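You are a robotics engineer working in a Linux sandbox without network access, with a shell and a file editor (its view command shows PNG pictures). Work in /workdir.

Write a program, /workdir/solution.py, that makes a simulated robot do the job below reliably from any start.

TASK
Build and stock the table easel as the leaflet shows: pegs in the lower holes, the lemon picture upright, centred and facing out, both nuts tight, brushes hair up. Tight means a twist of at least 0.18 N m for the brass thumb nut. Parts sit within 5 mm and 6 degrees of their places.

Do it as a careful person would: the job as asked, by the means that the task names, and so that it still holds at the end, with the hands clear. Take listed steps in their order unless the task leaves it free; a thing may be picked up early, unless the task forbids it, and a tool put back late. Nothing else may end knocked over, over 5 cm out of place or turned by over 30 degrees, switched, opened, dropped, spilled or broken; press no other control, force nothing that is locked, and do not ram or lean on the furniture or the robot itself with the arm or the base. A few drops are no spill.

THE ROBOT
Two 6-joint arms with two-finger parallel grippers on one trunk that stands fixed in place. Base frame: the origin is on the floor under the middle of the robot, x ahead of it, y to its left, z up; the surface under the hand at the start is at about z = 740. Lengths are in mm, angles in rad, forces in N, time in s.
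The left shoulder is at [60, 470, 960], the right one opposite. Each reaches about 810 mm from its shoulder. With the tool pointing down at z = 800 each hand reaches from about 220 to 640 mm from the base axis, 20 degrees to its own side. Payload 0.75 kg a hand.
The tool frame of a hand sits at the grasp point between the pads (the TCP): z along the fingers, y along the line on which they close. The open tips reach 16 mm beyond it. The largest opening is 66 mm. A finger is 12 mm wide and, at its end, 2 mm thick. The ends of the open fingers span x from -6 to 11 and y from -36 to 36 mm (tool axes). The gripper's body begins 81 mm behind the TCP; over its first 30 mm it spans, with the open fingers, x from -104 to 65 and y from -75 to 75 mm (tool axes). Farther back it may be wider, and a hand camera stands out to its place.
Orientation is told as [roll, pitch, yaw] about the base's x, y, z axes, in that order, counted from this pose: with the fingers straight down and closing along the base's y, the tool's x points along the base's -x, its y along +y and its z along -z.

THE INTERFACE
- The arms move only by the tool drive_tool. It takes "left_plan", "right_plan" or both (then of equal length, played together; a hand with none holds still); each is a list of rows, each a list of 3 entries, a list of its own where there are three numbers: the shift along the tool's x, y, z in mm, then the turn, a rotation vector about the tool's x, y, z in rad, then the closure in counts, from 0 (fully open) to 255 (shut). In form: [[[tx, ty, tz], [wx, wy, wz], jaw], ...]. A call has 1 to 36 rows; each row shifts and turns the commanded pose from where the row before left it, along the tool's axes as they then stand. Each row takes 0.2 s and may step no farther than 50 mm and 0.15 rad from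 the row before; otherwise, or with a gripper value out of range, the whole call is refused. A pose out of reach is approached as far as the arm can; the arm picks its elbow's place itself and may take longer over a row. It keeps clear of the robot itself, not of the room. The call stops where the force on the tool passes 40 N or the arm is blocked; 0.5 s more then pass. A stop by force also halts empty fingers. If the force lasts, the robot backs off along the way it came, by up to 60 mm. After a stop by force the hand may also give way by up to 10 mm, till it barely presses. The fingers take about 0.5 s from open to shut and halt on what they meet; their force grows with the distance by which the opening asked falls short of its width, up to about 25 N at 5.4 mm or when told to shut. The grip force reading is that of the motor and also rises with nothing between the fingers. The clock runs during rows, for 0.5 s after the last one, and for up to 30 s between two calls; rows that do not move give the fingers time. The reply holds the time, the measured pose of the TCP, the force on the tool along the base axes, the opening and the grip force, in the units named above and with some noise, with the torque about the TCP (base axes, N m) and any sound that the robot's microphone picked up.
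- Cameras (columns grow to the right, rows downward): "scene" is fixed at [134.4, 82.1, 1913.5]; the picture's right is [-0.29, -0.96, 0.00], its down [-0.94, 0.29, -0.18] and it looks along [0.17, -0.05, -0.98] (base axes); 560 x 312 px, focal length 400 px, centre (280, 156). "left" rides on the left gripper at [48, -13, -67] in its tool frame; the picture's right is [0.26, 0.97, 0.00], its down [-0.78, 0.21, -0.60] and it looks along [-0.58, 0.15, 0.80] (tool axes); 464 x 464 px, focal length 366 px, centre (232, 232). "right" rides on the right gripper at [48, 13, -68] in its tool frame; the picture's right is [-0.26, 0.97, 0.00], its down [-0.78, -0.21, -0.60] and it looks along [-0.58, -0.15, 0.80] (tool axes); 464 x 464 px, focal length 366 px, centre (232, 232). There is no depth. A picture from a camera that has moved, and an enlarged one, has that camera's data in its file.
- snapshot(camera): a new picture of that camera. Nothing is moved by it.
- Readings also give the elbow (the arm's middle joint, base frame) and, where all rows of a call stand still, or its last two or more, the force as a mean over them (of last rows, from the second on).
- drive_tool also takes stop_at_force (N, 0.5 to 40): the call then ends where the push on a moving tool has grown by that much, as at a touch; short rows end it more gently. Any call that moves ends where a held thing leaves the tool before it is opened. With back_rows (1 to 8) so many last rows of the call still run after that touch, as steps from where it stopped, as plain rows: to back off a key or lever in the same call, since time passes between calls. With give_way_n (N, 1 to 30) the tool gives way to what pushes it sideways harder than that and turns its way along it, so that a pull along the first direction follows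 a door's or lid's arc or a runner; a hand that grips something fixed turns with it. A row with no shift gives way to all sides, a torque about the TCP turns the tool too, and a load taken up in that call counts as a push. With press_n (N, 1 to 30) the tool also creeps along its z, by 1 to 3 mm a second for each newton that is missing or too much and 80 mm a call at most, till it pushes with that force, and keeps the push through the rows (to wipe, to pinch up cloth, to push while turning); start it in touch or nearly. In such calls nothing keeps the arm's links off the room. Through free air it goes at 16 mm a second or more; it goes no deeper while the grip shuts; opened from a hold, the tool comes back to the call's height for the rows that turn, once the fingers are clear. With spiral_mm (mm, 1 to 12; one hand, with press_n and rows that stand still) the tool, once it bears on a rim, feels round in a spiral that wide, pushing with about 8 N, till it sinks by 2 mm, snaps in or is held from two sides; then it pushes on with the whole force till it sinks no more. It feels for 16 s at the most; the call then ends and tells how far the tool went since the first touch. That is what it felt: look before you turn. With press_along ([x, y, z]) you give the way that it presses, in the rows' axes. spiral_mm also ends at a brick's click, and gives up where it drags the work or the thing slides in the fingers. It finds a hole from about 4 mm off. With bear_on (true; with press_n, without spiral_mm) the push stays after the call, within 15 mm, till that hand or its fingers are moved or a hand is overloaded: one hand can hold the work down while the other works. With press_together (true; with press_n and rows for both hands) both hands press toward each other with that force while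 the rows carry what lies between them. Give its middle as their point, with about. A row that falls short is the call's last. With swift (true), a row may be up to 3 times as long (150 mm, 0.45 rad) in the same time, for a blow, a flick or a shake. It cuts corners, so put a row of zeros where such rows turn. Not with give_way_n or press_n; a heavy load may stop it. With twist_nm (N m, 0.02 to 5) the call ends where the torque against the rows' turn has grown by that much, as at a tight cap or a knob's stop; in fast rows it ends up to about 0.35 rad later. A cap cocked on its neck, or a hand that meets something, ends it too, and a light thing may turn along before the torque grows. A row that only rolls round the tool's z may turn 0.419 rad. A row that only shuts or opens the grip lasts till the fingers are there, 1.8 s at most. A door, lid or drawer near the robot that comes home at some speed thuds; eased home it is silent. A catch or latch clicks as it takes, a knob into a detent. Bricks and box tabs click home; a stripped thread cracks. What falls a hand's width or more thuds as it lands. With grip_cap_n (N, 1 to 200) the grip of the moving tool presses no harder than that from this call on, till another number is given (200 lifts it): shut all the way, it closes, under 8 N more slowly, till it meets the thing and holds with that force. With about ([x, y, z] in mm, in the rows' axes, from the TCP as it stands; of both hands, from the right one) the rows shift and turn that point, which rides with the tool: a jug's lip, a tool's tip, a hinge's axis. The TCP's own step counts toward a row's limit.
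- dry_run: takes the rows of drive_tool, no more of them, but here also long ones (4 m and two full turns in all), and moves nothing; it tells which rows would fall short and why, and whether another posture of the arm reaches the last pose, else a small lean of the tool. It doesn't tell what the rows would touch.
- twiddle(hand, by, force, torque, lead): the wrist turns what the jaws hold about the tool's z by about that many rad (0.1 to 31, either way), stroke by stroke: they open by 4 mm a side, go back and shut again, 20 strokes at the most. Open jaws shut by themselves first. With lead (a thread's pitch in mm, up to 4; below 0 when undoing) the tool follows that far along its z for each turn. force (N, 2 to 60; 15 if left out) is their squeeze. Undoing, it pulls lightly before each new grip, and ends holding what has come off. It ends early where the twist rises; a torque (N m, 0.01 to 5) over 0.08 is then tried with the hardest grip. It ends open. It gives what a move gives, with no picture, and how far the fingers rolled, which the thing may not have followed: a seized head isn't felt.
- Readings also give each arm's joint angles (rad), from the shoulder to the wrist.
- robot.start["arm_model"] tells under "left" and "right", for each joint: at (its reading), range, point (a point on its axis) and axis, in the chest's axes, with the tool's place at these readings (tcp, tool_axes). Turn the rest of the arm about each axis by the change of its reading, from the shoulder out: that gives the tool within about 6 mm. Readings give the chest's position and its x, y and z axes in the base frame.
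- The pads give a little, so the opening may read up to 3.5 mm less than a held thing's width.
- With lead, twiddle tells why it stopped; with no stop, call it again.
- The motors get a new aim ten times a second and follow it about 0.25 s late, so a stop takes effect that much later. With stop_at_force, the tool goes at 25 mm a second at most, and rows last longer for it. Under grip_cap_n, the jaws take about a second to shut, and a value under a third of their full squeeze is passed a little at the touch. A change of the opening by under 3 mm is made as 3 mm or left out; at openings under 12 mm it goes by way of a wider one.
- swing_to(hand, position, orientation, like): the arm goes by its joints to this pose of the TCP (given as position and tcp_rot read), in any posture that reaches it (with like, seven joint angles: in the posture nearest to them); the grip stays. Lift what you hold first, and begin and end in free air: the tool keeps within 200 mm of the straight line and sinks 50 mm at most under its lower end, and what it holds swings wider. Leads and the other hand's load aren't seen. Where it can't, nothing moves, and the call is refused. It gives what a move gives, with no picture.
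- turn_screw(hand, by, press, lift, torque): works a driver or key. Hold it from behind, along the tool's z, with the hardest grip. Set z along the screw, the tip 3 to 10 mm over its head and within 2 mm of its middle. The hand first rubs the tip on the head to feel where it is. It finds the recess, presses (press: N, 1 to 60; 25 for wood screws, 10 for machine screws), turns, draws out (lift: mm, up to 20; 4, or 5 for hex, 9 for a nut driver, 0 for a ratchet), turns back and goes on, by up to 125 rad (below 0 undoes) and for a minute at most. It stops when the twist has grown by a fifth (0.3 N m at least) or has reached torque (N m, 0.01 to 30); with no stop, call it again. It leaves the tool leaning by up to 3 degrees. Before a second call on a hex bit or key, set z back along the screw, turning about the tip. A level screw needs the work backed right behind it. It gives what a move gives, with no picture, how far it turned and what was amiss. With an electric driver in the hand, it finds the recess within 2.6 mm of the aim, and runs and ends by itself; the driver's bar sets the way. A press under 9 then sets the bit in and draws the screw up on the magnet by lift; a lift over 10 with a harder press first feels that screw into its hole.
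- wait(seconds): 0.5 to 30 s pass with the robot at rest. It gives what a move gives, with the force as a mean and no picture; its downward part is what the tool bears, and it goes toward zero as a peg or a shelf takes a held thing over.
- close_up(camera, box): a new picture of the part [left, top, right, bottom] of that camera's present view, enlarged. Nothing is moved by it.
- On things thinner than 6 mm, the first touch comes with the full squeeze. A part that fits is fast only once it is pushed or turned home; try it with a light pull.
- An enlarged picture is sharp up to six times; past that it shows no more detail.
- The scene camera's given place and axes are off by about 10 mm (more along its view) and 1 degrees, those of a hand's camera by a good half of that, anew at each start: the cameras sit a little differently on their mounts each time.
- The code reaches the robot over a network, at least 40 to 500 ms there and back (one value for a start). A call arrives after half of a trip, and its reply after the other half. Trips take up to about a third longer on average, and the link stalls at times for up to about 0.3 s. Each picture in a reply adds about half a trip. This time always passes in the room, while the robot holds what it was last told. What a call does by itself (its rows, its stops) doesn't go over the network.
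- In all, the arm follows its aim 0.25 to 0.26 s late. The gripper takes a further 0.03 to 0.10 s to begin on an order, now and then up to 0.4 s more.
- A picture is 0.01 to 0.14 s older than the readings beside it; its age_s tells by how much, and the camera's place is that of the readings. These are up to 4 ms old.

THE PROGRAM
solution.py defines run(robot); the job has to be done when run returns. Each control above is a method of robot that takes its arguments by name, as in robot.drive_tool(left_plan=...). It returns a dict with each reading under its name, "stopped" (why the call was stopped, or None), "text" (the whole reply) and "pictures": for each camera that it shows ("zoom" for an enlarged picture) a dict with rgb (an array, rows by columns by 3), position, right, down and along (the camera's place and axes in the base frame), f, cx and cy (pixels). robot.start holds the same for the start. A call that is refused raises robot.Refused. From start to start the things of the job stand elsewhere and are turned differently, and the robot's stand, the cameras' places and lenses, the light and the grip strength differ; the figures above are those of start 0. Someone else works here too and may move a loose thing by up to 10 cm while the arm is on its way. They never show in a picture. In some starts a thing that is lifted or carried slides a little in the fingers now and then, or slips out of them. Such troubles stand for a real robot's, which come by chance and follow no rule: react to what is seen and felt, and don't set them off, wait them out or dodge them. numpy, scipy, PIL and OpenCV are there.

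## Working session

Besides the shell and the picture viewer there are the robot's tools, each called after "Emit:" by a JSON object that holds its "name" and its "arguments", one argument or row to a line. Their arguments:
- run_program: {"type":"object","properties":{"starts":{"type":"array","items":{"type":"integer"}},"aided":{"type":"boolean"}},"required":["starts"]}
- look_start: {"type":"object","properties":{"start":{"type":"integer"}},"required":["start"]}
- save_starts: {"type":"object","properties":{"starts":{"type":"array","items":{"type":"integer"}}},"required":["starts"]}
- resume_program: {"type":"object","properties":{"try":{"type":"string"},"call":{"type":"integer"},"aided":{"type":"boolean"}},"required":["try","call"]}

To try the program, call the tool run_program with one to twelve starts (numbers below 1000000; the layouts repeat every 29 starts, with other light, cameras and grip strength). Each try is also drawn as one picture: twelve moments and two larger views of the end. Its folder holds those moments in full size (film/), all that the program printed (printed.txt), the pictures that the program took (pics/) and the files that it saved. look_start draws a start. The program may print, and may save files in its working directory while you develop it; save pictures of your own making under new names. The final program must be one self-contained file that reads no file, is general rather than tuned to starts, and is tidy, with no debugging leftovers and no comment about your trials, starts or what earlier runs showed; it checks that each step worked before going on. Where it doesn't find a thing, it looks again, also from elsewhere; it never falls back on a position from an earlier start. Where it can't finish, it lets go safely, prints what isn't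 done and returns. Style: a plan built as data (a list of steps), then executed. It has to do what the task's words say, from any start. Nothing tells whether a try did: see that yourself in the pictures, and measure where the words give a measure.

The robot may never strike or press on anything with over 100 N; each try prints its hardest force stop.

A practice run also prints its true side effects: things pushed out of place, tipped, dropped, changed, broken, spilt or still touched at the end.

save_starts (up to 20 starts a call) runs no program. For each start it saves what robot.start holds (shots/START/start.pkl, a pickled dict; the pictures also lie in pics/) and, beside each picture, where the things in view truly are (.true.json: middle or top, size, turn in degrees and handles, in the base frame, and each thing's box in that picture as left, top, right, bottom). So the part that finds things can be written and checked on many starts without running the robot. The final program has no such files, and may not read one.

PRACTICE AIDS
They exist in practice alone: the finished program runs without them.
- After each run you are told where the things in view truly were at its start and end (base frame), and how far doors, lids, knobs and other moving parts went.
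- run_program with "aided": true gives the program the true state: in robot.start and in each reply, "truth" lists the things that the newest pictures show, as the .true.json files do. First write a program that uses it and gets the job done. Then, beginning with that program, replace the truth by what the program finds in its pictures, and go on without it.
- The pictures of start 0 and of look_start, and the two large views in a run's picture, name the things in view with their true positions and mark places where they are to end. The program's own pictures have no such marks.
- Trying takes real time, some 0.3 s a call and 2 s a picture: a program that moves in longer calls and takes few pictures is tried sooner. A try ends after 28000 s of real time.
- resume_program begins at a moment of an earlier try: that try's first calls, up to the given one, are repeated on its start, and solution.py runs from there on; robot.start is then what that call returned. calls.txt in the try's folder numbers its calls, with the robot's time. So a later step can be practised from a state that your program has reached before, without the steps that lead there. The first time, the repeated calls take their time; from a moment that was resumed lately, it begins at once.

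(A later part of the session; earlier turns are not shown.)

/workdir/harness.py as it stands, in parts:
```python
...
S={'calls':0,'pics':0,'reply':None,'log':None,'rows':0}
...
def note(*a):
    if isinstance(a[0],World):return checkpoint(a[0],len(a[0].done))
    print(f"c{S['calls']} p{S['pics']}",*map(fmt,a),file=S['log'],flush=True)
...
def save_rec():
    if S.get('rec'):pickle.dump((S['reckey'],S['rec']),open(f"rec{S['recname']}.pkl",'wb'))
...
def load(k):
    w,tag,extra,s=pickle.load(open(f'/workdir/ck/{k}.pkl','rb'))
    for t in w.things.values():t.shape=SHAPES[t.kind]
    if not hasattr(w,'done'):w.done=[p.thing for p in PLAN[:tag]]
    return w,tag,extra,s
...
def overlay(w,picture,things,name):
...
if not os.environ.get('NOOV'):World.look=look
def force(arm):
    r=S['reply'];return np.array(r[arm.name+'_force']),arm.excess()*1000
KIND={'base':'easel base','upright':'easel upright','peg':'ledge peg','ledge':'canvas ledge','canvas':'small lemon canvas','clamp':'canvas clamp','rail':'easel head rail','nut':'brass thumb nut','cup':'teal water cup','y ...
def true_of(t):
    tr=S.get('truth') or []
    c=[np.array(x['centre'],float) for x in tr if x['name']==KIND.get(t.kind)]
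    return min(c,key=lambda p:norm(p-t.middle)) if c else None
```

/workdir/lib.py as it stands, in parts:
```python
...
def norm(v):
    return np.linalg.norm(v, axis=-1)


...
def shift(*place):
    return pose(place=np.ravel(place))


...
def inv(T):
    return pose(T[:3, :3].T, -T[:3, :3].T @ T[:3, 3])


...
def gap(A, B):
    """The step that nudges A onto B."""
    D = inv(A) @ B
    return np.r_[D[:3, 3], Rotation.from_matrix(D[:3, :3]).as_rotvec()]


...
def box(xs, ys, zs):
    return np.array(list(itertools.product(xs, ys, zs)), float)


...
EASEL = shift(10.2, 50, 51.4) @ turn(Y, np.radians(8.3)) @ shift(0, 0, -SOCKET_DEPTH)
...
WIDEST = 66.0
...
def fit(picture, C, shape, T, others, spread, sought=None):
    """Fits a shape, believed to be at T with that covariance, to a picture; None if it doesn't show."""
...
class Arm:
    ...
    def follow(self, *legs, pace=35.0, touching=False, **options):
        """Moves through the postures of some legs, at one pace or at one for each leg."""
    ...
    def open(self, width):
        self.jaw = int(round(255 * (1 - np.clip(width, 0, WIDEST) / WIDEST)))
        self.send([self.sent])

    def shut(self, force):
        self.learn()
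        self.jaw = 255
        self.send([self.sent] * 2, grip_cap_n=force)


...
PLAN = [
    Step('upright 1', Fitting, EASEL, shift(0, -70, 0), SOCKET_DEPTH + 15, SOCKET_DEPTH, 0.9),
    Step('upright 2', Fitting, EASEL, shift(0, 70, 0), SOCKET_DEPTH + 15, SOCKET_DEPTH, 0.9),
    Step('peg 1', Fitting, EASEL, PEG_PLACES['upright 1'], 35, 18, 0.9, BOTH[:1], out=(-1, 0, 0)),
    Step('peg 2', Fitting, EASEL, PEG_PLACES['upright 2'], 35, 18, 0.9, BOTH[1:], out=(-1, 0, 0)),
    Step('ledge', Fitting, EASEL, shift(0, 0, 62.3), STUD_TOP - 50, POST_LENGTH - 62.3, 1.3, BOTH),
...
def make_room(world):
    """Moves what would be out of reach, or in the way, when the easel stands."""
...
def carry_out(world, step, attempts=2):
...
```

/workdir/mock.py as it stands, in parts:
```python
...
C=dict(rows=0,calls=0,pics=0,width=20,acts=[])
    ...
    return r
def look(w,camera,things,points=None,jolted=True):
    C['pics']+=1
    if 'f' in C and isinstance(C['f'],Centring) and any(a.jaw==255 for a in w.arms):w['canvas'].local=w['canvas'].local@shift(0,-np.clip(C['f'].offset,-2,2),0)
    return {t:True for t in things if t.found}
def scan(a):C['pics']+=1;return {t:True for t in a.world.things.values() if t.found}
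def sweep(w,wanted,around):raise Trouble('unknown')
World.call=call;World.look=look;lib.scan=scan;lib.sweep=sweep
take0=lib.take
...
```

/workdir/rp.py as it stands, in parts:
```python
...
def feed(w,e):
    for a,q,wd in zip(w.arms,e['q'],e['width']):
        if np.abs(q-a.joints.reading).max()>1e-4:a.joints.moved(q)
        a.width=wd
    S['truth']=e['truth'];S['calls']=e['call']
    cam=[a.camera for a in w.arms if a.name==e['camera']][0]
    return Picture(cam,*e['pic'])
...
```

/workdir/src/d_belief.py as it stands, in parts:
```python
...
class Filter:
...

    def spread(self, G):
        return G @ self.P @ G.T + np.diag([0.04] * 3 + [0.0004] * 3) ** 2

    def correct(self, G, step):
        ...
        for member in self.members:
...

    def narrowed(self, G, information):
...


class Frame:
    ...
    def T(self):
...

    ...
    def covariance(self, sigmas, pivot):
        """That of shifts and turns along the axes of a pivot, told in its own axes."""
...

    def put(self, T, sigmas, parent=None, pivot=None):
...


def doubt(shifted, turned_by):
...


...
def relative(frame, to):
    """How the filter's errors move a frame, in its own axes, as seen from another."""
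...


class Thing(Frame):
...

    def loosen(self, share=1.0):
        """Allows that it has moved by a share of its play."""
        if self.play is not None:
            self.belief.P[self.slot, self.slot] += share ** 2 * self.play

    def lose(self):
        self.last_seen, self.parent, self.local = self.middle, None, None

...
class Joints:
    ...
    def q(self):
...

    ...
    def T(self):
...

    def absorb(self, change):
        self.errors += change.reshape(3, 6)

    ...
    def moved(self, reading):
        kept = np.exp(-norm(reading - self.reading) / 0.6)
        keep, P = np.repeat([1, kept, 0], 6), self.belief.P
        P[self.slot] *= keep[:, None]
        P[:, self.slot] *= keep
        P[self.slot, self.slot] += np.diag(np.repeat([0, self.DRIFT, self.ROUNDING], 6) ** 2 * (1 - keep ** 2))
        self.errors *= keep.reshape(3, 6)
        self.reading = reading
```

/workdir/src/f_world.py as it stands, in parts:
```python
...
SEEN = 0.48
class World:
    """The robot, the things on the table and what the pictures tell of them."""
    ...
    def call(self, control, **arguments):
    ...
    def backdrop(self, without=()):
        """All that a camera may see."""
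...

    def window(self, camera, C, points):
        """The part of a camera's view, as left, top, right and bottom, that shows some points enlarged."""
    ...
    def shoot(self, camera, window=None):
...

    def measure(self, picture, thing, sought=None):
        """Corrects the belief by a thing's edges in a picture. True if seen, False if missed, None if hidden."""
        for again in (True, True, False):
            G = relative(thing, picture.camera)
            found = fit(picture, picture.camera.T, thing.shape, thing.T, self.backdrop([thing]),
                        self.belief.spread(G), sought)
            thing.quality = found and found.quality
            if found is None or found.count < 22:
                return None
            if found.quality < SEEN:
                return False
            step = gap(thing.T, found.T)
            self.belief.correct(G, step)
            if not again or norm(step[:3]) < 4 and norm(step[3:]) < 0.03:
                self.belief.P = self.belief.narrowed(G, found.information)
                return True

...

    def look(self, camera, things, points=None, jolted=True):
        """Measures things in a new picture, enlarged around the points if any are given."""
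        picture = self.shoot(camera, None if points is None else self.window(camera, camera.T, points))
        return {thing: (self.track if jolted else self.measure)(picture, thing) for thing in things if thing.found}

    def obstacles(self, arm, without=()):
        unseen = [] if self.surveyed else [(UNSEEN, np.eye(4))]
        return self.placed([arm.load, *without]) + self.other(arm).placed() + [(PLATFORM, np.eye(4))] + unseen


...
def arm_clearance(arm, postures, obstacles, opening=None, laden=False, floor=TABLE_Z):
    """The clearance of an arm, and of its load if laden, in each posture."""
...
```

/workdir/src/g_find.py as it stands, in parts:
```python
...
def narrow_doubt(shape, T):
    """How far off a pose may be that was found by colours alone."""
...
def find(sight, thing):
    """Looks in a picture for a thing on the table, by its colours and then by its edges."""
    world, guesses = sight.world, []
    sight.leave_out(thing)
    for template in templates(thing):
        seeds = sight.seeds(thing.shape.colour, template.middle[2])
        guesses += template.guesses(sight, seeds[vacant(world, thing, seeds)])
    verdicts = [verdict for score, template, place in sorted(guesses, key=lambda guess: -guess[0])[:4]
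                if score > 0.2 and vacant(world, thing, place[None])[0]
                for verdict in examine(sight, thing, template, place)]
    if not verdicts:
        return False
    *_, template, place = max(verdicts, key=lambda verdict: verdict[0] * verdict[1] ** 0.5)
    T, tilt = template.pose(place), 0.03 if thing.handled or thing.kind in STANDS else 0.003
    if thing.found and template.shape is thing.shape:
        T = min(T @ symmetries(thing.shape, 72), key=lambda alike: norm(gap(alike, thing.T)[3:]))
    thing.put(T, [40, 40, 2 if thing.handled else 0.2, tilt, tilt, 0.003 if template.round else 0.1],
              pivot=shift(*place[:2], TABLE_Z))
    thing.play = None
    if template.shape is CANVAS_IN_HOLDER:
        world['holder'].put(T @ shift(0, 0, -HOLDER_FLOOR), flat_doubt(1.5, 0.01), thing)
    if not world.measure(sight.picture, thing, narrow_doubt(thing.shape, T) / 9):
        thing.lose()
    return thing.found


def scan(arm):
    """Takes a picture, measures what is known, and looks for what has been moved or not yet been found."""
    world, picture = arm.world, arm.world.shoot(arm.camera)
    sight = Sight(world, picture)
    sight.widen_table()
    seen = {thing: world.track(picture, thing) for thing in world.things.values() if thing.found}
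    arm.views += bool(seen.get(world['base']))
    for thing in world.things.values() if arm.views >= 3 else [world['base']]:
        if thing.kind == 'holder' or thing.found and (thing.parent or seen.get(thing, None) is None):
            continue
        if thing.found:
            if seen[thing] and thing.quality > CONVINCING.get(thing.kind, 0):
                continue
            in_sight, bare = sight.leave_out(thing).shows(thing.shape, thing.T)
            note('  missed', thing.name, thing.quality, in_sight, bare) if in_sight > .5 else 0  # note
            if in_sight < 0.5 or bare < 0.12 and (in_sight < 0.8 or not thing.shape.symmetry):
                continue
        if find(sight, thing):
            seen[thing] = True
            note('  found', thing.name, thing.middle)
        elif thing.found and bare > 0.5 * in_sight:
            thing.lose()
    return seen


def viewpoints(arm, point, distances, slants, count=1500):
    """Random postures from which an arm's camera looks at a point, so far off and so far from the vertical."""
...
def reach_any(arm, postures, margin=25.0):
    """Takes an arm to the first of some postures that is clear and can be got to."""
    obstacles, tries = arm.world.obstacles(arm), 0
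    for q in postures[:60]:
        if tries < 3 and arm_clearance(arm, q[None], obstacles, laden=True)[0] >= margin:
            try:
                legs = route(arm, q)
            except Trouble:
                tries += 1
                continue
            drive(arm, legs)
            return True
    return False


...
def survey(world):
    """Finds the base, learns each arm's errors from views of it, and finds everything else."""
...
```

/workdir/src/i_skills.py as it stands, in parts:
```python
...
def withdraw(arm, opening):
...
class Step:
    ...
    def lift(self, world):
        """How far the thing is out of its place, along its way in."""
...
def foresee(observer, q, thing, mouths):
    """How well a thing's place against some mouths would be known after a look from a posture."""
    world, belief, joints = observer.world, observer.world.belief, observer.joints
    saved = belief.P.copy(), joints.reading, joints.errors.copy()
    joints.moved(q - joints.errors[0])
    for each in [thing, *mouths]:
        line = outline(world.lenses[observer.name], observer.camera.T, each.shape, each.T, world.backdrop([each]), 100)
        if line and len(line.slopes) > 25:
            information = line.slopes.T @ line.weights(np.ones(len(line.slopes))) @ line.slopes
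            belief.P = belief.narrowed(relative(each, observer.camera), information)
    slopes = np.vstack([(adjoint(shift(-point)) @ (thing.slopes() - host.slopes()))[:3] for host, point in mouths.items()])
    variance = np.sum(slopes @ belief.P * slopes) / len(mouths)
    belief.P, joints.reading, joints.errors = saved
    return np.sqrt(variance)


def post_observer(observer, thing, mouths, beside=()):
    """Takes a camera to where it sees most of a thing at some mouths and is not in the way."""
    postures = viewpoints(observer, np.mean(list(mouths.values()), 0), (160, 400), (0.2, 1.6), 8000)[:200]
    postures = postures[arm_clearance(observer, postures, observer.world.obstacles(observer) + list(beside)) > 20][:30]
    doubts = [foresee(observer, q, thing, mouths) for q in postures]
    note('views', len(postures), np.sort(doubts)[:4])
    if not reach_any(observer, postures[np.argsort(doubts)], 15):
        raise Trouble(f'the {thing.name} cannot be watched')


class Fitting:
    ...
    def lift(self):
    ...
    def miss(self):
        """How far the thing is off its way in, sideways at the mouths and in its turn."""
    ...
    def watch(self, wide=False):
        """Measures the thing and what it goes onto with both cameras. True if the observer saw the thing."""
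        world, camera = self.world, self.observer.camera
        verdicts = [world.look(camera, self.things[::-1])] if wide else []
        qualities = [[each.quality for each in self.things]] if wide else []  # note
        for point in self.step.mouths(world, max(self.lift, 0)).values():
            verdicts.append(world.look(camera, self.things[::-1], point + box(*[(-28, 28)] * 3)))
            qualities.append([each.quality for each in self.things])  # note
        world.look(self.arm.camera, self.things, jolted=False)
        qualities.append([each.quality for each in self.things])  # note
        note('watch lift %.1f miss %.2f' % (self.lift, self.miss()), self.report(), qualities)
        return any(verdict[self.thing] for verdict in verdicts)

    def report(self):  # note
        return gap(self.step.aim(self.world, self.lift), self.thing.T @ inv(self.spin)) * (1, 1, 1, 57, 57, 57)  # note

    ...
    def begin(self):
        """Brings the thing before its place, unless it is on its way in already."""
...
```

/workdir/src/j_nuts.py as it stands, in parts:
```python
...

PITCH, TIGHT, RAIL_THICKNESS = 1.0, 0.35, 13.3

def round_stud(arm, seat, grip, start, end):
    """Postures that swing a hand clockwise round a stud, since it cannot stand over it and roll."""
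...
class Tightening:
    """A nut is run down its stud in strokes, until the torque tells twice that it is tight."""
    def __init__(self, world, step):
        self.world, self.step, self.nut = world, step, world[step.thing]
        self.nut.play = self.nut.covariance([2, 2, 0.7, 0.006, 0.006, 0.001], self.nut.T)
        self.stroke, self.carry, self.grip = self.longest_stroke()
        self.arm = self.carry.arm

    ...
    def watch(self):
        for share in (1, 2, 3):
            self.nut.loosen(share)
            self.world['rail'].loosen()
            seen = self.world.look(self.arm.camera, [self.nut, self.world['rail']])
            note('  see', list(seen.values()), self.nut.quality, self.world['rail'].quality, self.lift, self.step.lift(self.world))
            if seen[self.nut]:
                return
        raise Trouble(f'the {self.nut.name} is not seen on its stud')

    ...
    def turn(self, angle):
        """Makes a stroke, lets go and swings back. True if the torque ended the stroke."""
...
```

View /workdir/v/a.png

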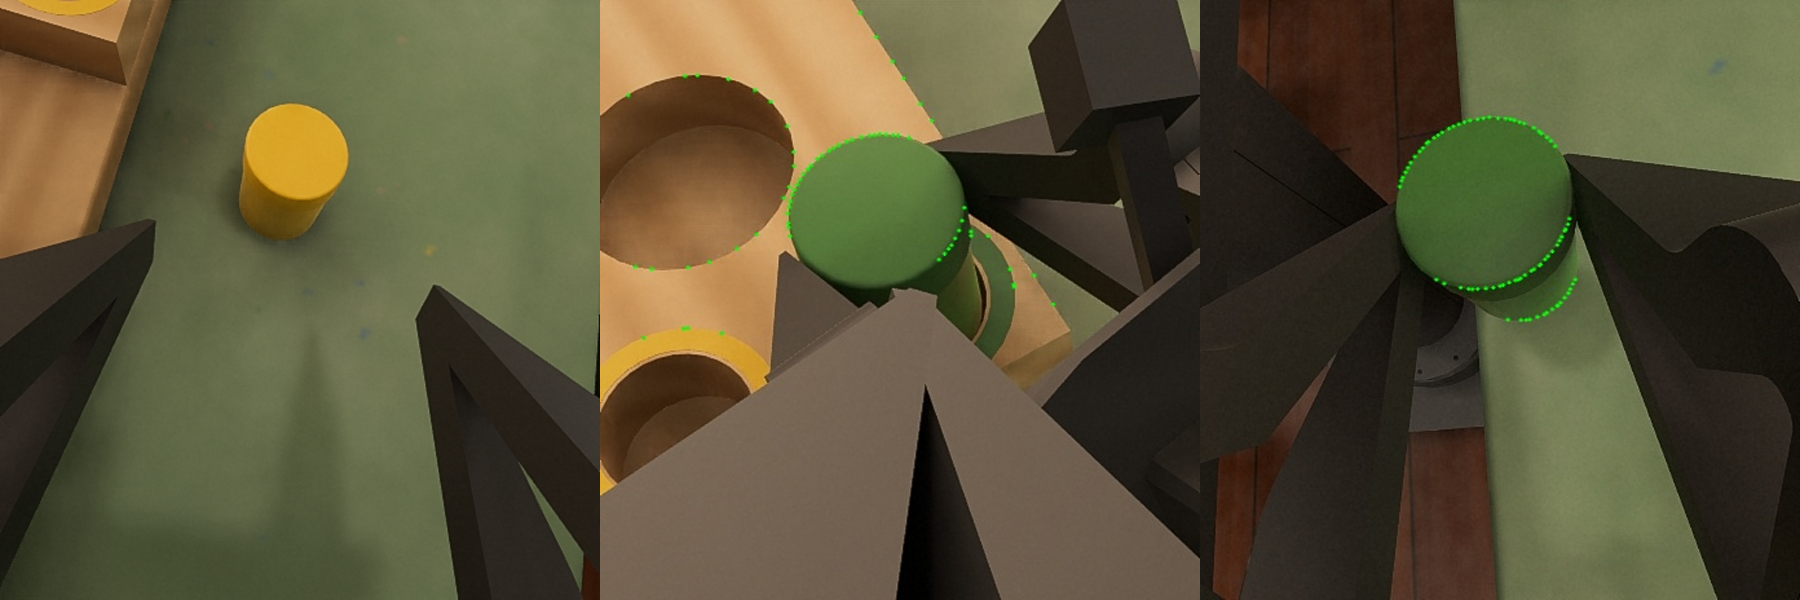

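```bash
cd /workdir; cat > ed.py <<'E'
def sub(f,a,b,n=1):
    f='/workdir/src/'+f if '/' not in f else f
    s=open(f).read();assert s.count(a)>=1,(f,a);open(f,'w').write(s.replace(a,b) if n==0 else s.replace(a,b,n))
def span(f,a,b,new):
    f='/workdir/src/'+f if '/' not in f else f
    s=open(f).read();i=s.index(a);j=s.index(b,i+1) if b else len(s);open(f,'w').write(s[:i]+new+s[j:])
E
python3 - <<'E'
from ed import *
sub('d_belief.py','''    def spread(self, G):''','''    def state(self):
        return self.P.copy(), [vars(member).copy() for member in self.members]

    def restore(self, state):
        self.P = state[0].copy()
        for member, saved in zip(self.members, state[1]):
            vars(member).update(saved)

    def spread(self, G):''')
sub('d_belief.py','self.errors += change.reshape(3, 6)','self.errors = self.errors + change.reshape(3, 6)')
sub('d_belief.py','''        self.errors *= keep.reshape(3, 6)
        self.reading = reading''','''        self.reading, self.errors = reading, self.errors * keep.reshape(3, 6)''')
span('d_belief.py','    def loosen(','    def lose(','''    def loosen(self, share=1.0):
        """Allows that it has moved by a share of its play."""
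        play = self.covariance(doubt(2, 0.012), shift(self.middle)) if self.play is None else self.play
        self.belief.P[self.slot, self.slot] += share ** 2 * play

''')
span('f_world.py','    def measure(','    def obstacles(','''    def fit(self, picture, thing, sought=None):
        spread = self.belief.spread(relative(thing, picture.camera))
        found = fit(picture, picture.camera.T, thing.shape, thing.T, self.backdrop([thing]), spread, sought)
        return found if found and found.count >= 22 else None

    def measure(self, picture, thing, sought=None):
        """Corrects the belief by a thing's edges in a picture. Gives the fit, or None if the thing is hidden."""
        for again in (True, True, False):
            found = self.fit(picture, thing, sought)
            if not found or found.quality < SEEN:
                return found
            G, step = relative(thing, picture.camera), gap(thing.T, found.T)
            self.belief.correct(G, step)
            if not again or norm(step[:3]) < 4 and norm(step[3:]) < 0.03:
                self.belief.P = self.belief.narrowed(G, found.information)
                return found

    def track(self, pictures, thing):
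        """Measures a thing in some pictures and allows for a jolt if that fits them clearly better. Tells for each
        picture whether the thing was seen, or None if it was hidden."""
        before, outcomes = self.belief.state(), []
        for jolt, order in ((0, 1), (1, 1), (1, -1))[:len(pictures) + 1]:
            self.belief.restore(before)
            thing.loosen(jolt)
            fits = [self.measure(picture, thing) for picture in pictures[::order]][::order]
            if len(pictures) > 1:
                fits = [found and self.fit(picture, thing) for found, picture in zip(fits, pictures)]
            if not jolt:
                weights = np.array([min(found.count, 80) if found else 1e-3 for found in fits])
            thing.quality = np.average([found.quality if found else 0.4 for found in fits], weights=weights)
            merit = thing.quality - 0.08 if jolt else max(thing.quality, SEEN)
            outcomes.append((merit, self.belief.state(), [found and found.quality >= SEEN for found in fits]))
            if merit > 0.85 or weights.max() < 30:
                break
        _, state, seen = max(outcomes, key=lambda outcome: outcome[0])
        self.belief.restore(state)
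        note('    jolt', thing.name, [outcome[0] for outcome in outcomes]) if state is not outcomes[0][1] else 0  # note
        return seen

    def picture(self, camera, points=None):
        """A new picture, enlarged around the points if any are given."""
        return self.shoot(camera, None if points is None else self.window(camera, camera.T, points))

    def study(self, pictures, things):
        return {thing: self.track(pictures, thing) for thing in things if thing.found}

    def look(self, camera, things):
        return {thing: seen[0] for thing, seen in self.study([self.picture(camera)], things).items()}

''')
sub('g_find.py','''    if not world.measure(sight.picture, thing, narrow_doubt(thing.shape, T) / 9):
        thing.lose()''','''    found = world.measure(sight.picture, thing, narrow_doubt(thing.shape, T) / 9)
    if not found or found.quality < SEEN:
        thing.lose()''')
sub('g_find.py','''    seen = {thing: world.track(picture, thing) for thing in world.things.values() if thing.found}''','''    seen = {thing: seen[0] for thing, seen in world.study([picture], world.things.values()).items()}''')
sub('g_find.py','''    obstacles, tries = arm.world.obstacles(arm), 0
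''','''    obstacles, tries = arm.world.obstacles(arm), 0
''')
span('i_skills.py','    world, belief, joints = observer','    for each in [thing','''    world, belief, joints = observer.world, observer.world.belief, observer.joints
    before = belief.state()
    joints.moved(q - joints.errors[0])
''')
sub('i_skills.py','    belief.P, joints.reading, joints.errors = saved\n','    belief.restore(before)\n')
sub('i_skills.py','''    postures = viewpoints(observer, np.mean''','''    if observer.width < 50 and arm_clearance(observer, observer.q[None], observer.world.obstacles(observer), WIDEST)[0] > 5:
        observer.open(WIDEST)
    postures = viewpoints(observer, np.mean''')
span('i_skills.py','''        world, camera = self.world, self.observer.camera
''','    def report(','''        world, camera = self.world, self.observer.camera
        mouths = self.step.mouths(world, max(self.lift, 0)).values()
        pictures = [world.picture(camera)] if wide else []
        pictures += [world.picture(camera, point + box(*[(-28, 28)] * 3)) for point in mouths]
        seen = world.study(pictures + [world.picture(self.arm.camera)], self.things[::-1])
        note('watch lift %.1f miss %.2f' % (self.lift, self.miss()), self.report(), [each.quality for each in self.things], ''.join({True: '+', False: 'x', None: '-'}[s] for s in seen[self.thing]))
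        return any(seen[self.thing][:-1])

''')
sub('j_nuts.py','''        self.nut.play = self.nut.covariance([2, 2, 0.7, 0.006, 0.006, 0.001], self.nut.T)
''','''        self.nut.put(self.nut.T, doubt(2, 0.01), world['rail'])
        self.nut.play = self.nut.covariance([1, 1, 0.7, 0.006, 0.006, 0.001], self.nut.T)
''')
sub('j_nuts.py',"[self.nut, self.world['rail']])","[self.world['rail'], self.nut])")
sub('j_nuts.py',"self.world['rail'].loosen()","self.world['rail'].loosen(share)")
sub('j_nuts.py',"PITCH, TIGHT, RAIL_THICKNESS = 1.0,","PITCH, TIGHT, RAIL_THICKNESS = 1.15,")
span('/workdir/harness.py','def look(w','def force(','''study0=World.study
def study(w,pictures,things):
    things=list(things)
    if 'rec' in S and len(things)<8:S['rec'].append(dict(call=S['calls'],q=[a.joints.reading.copy() for a in w.arms],width=[a.width for a in w.arms],pics=[(p.camera.name,p.rgb,p.focal,p.centre+0.5) for p in pictures],things=[t.name for t in things],truth=S.get('truth')))
    r=study0(w,pictures,things)
    for k,p in enumerate(pictures):overlay(w,p,things,'%04d'%(S['calls']-len(pictures)+1+k))
    return r
if not os.environ.get('NOOV'):World.study=study
''')
span('/workdir/mock.py','def look(','def scan(','''def study(w,pictures,things):
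    C['pics']+=len(pictures)
    if 'f' in C and isinstance(C['f'],Centring) and any(a.jaw==255 for a in w.arms):w['canvas'].local=w['canvas'].local@shift(0,-np.clip(C['f'].offset,-2,2),0)
    return {t:[True]*len(pictures) for t in things if t.found}
World.picture=lambda *a:None
''')
sub('/workdir/mock.py','World.look=look','World.study=study')
E
cat > dev.py <<'E'
from harness import *
def tr(t):
    c=[x for x in S.get('truth') or [] if x['name']==KIND[t.kind] and norm(np.array(x['centre'])-t.middle)<40]
    return [(x['centre'],x['yaw']) for x in c]
def tq(w,arm,f,n=3):
    out=[]
    for k in range(n):
        r=S['reply'] if k==0 else w.call('wait',seconds=.5);a=f.seat[:3,2];F=np.array(r[arm.name+'_force']);M=np.array(r[arm.name+'_wrist_torque'])
        out.append((M+np.cross((arm.T[:3,3]-f.nut.middle)/1000,F))@a)
    return np.array(out),F
def yaw(w,f):
    w.shoot(f.arm.camera);return tr(f.nut)[0][1]
def profile(w,f,shut,angles,label):
    arm,seat=f.arm,f.seat;y0=yaw(w,f)
    if shut:arm.shut(shut)
    grip=inv(seat)@arm.T;a0=0
    for a in angles:
        arm.follow(round_stud(arm,seat,grip,a0,a),pace=14,touching=True);a0=a
        note('  ',label,a,*tq(w,arm,f,2),gap(arm.T,seat@turn(Z,-a)@grip)*(1,1,1,57,57,57),S['reply'][arm.name+'_grip_force'])
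    y=yaw(w,f);arm.open(46);note(label,'turned',(y0-y+180)%360-180,'of',np.degrees(a))
    arm.follow(round_stud(arm,f.seat,f.grip,a,.08),round_stud(arm,f.seat,f.grip,.08,0),pace=(60,12))
    return (y0-y+180)%360-180
def stairs(w,step):
    f=Tightening(w,step);f.begin();total=0;y=-74;lib.TIGHT=.8;note(w)
    while True:
        y2=yaw(w,f);total+=(y-y2+20)%360-20;y=y2
        if total>1510-125:break
        f.turn(min(f.stroke,np.radians(1510-115-total)));f.watch()
    note(w);A=(.15,.3,.45)
    profile(w,f,0,A,'open');k=0
    while k<3 and total<1800:
        d=profile(w,f,200,A,'shut');total+=d;k+=d<12;f.watch()
    note(w)
    for t in (.1,.15,.2,.25,.3):
        lib.TIGHT=t;r=f.turn(.4);f.watch();note('STAIR',t,r,tr(f.nut),tr(w['base']))
    withdraw(f.arm,f.carry.pick.opening)
def run(robot):
    w,tag,f=begin(robot)
    try:
        if tag is None:survey(w)
        S['rec']=[];note(w)
        if not getattr(w,'roomy',0):make_room(w);w.roomy=1;note(w)
        if w['nut 1'].parent and 'nut 1' not in w.done:
            w.done+=['nut 1']*5
            for n in('rail','clamp','canvas'):w[n].play+=w[n].covariance([0,0,0,.006,.008,0],w['base'].T@EASEL@shift(18*Z))
            try:stairs(w,PLAN[9])
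            except Exception:note(traceback.format_exc());withdraw(w.arms[0],50)
            note(w)
        for k,step in enumerate(PLAN):
            if k<len(w.done):continue
            note('STEP',step.thing,step.skill.__name__)
            carry_out(w,step,2)
            note('truth',tr(w[step.thing]),tr(w['canvas']),tr(w['base']));note(w)
    except Exception as e:
        note(traceback.format_exc());print('FAILED',repr(e))
    save_rec()
E
python3 build.py dev; export OMP_NUM_THREADS=1; python3 mock.py 4:8; cat > t_tr.py <<'E'
from rp import *
k,rec=pickle.load(open('runs/034_start4/rec1051.pkl','rb'));w=load(k)[0];th=w['green pot'];th.loosen(.3)
def go(es):
    ps=[feed(w,e) for e in es];t=time.time();r=w.study(ps,[w['base'],th]);note(r[th],th.quality,PLAN[13].lift(w),th.middle-true_of(th)-(w['base'].middle-true_of(w['base'])),time.time()-t)
go(rec[:1]);go(rec[1:4]);go(rec[4:6]);go(rec[6:8]);go(rec[8:10])
E
python3 t_tr.py
```

```text
4|[514. 100.]|?peg 1|?peg 2|nut L2|nut L1.4|nut R6>L2|nut L2.0|can |gre R1|yel R2|cup R1|red R1|blu R0|cpu|13|rows|5289|431|152
c1054 p0 [True] 0.78 35.34 (0.83 1.29 -4.88) 0.15
c1059 p0 [False False True] 0.34 36.76 (0.80 1.17 -4.54) 0.64
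c1062 p0 [False True] 0.43 19.43 (0.23 0.73 -3.92) 0.52
c1073 p0     jolt green pot [0.48 0.62 0.63]
c1073 p0 [True True] 0.71 19.13 (-0.52 -1.12 -4.52) 0.72
c1080 p0 [False False] 0.11 5.47 (1.67 3.70 -13.25) 0.58
```

```bash
cd /workdir; ls; wc -l src/*.py; cat dev.py; cat harness.py
```

```text
__pycache__
build.py
caldata.pkl
caldata2.pkl
calfit.py
calfit2.py
calfit3.py
calposes.pkl
ck
dev.py
dev_loop.py
ed.py
errfit.py
fake.py
fingfit.py
fric.py
g2.py
geo18.pkl
geo_fit.pkl
geofit.py
getcal.py
gfit.py
gfit2.py
harness.py
kin.py
lg.sh
lib.py
mock.py
mont.py
offs.pkl
old_dev.py
old_z_dev.py
ov.py
parts.py
pics
replay.py
rp.py
runs
rv.py
shots
snap
solution.py
src
src_bak1
start0
t1.py
t_cal.py
t_canvas.py
t_find.py
t_goal.py
t_peg.py
t_plan.py
t_r.py
t_route.py
t_tr.py
th.py
truth.py
v
vis.py
   167 src/a_geometry.py
   195 src/b_shapes.py
   214 src/c_vision.py
   143 src/d_belief.py
   181 src/e_arm.py
   237 src/f_world.py
   312 src/g_find.py
   269 src/h_grasp.py
   316 src/i_skills.py
   197 src/j_nuts.py
   147 src/k_plan.py
  2378 total
from harness import *
def tr(t):
    c=[x for x in S.get('truth') or [] if x['name']==KIND[t.kind] and norm(np.array(x['centre'])-t.middle)<40]
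    return [(x['centre'],x['yaw']) for x in c]
def tq(w,arm,f,n=3):
    out=[]
    for k in range(n):
        r=S['reply'] if k==0 else w.call('wait',seconds=.5);a=f.seat[:3,2];F=np.array(r[arm.name+'_force']);M=np.array(r[arm.name+'_wrist_torque'])
        out.append((M+np.cross((arm.T[:3,3]-f.nut.middle)/1000,F))@a)
    return np.array(out),F
def yaw(w,f):
    w.shoot(f.arm.camera);return tr(f.nut)[0][1]
def profile(w,f,shut,angles,label):
    arm,seat=f.arm,f.seat;y0=yaw(w,f)
    if shut:arm.shut(shut)
    grip=inv(seat)@arm.T;a0=0
    for a in angles:
        arm.follow(round_stud(arm,seat,grip,a0,a),pace=14,touching=True);a0=a
        note('  ',label,a,*tq(w,arm,f,2),gap(arm.T,seat@turn(Z,-a)@grip)*(1,1,1,57,57,57),S['reply'][arm.name+'_grip_force'])
    y=yaw(w,f);arm.open(46);note(label,'turned',(y0-y+180)%360-180,'of',np.degrees(a))
    arm.follow(round_stud(arm,f.seat,f.grip,a,.08),round_stud(arm,f.seat,f.grip,.08,0),pace=(60,12))
    return (y0-y+180)%360-180
def stairs(w,step):
    f=Tightening(w,step);f.begin();total=0;y=-74;lib.TIGHT=.8;note(w)
    while True:
        y2=yaw(w,f);total+=(y-y2+20)%360-20;y=y2
        if total>1510-125:break
        f.turn(min(f.stroke,np.radians(1510-115-total)));f.watch()
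    note(w);A=(.15,.3,.45)
    profile(w,f,0,A,'open');k=0
    while k<3 and total<1800:
        d=profile(w,f,200,A,'shut');total+=d;k+=d<12;f.watch()
    note(w)
    for t in (.1,.15,.2,.25,.3):
        lib.TIGHT=t;r=f.turn(.4);f.watch();note('STAIR',t,r,tr(f.nut),tr(w['base']))
    withdraw(f.arm,f.carry.pick.opening)
def run(robot):
    w,tag,f=begin(robot)
    try:
        if tag is None:survey(w)
        S['rec']=[];note(w)
        if not getattr(w,'roomy',0):make_room(w);w.roomy=1;note(w)
        if w['nut 1'].parent and 'nut 1' not in w.done:
            w.done+=['nut 1']*5
            for n in('rail','clamp','canvas'):w[n].play+=w[n].covariance([0,0,0,.006,.008,0],w['base'].T@EASEL@shift(18*Z))
            try:stairs(w,PLAN[9])
            except Exception:note(traceback.format_exc());withdraw(w.arms[0],50)
            note(w)
        for k,step in enumerate(PLAN):
            if k<len(w.done):continue
            note('STEP',step.thing,step.skill.__name__)
            carry_out(w,step,2)
            note('truth',tr(w[step.thing]),tr(w['canvas']),tr(w['base']));note(w)
    except Exception as e:
        note(traceback.format_exc());print('FAILED',repr(e))
    save_rec()
import pickle,time,glob,os,traceback,json,lib
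from lib import *
np.set_printoptions(precision=2,suppress=True,linewidth=220)
S={'calls':0,'pics':0,'reply':None,'log':None,'rows':0}
def fmt(a):
    if isinstance(a,(float,np.floating)):return '%.2f'%a
    if isinstance(a,(list,tuple)):return '['+' '.join(map(fmt,a))+']'
    if isinstance(a,np.ndarray) and a.ndim==1:return '('+' '.join(map(fmt,a))+')'
    return '-' if a is None else str(a)
def note(*a):
    if isinstance(a[0],World):return checkpoint(a[0],len(a[0].done))
    print(f"c{S['calls']} p{S['pics']}",*map(fmt,a),file=S['log'],flush=True)
lib.note=note
def key(r):return '%.1f_%s'%(r['time'],'_'.join('%.2f'%x for x in (r['left_joint angles'][0],r['right_joint angles'][0])))
class Counting:
    def __init__(s,robot):s.r=robot;s.start=robot.start;s.Refused=robot.Refused
    def __getattr__(s,n):
        def f(**k):
            r=getattr(s.r,n)(**k);S['calls']+=1;S['pics']+=n in('snapshot','close_up');S['rows']+=len(k.get('left_plan',k.get('right_plan',[])))
            if 'left_joint angles' in r:S['reply']=r
            if r.get('truth'):S['truth']=r['truth']
            if r.get('stopped'):note('STOP',r['stopped'])
            if r.get('sound') or 'sound' in r['text'] or 'hear' in r['text']:note('SOUND',[l for l in r['text'].splitlines() if 'sound' in l or 'hear' in l])
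            return r
        return f
def save_rec():
    if S.get('rec'):pickle.dump((S['reckey'],S['rec']),open(f"rec{S['recname']}.pkl",'wb'))
def checkpoint(w,tag,extra=None):
    w.call('wait',seconds=0.5);r=w.robot;w.robot=None
    pickle.dump((w,tag,extra,{k:S[k] for k in('calls','pics','rows')}),open(f"/workdir/ck/{key(S['reply'])}.pkl",'wb'));w.robot=r
    if 'rec' in S:save_rec();S['rec']=[];S['reckey']=key(S['reply']);S['recname']=S['calls']
    note('CHECKPOINT',tag,'t=%.1f'%S['reply']['time'],key(S['reply']),'rows',S['rows'],'wall %.0f cpu %.0f'%(time.time()-S['t0'],time.process_time()))
def load(k):
    w,tag,extra,s=pickle.load(open(f'/workdir/ck/{k}.pkl','rb'))
    for t in w.things.values():t.shape=SHAPES[t.kind]
    if not hasattr(w,'done'):w.done=[p.thing for p in PLAN[:tag]]
    return w,tag,extra,s
def begin(robot):
    S['log']=open('log.txt','w');S['t0']=time.time();robot=Counting(robot)
    if robot.start['time']<5:return World(robot),None,None
    k=key(robot.start);t=float(k.split('_')[0])
    ks=[os.path.basename(f)[:-4] for f in glob.glob('/workdir/ck/*_'+k.split('_',1)[1]+'.pkl')]
    w,tag,extra,s=load(min(ks,key=lambda x:abs(float(x.split('_')[0])-t)));w.robot=robot;S['calls']=s['calls'];S['reply']=robot.start
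    return w,tag,extra
def overlay(w,picture,things,name):
    im=np.ascontiguousarray(picture.rgb[...,::-1]).copy()
    for t in things:
        if not t.found:continue
        line=outline(picture,picture.camera.T,t.shape,t.T,w.backdrop([t]))
        if line is None:continue
        e,c=find_edges(picture,line,3)
        for p,ee,cc in zip(line.pixels[::2],e[::2],c[::2]):
            cv2.circle(im,tuple(np.rint(p*8).astype(int)),7,(0,255,0) if cc>.3 and abs(ee)<2*line.grain else (255,0,0) if cc>.3 else (0,0,255),-1,cv2.LINE_AA,3)
    os.makedirs('ov',exist_ok=True);cv2.imwrite(f'ov_{name}.jpg',im)
study0=World.study
def study(w,pictures,things):
    things=list(things)
    if 'rec' in S and len(things)<8:S['rec'].append(dict(call=S['calls'],q=[a.joints.reading.copy() for a in w.arms],width=[a.width for a in w.arms],pics=[(p.camera.name,p.rgb,p.focal,p.centre+0.5) for p in pictures],things=[t.name for t in things],truth=S.get('truth')))
    r=study0(w,pictures,things)
    for k,p in enumerate(pictures):overlay(w,p,things,'%04d'%(S['calls']-len(pictures)+1+k))
    return r
if not os.environ.get('NOOV'):World.study=study
def force(arm):
    r=S['reply'];return np.array(r[arm.name+'_force']),arm.excess()*1000
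KIND={'base':'easel base','upright':'easel upright','peg':'ledge peg','ledge':'canvas ledge','canvas':'small lemon canvas','clamp':'canvas clamp','rail':'easel head rail','nut':'brass thumb nut','cup':'teal water cup','yellow pot':'little yellow pot','green pot':'little green pot','red brush':'short red brush','blue brush':'short blue brush','holder':'canvas holder','rack':'peg holder'}
def true_of(t):
    tr=S.get('truth') or []
    c=[np.array(x['centre'],float) for x in tr if x['name']==KIND.get(t.kind)]
    return min(c,key=lambda p:norm(p-t.middle)) if c else None
```

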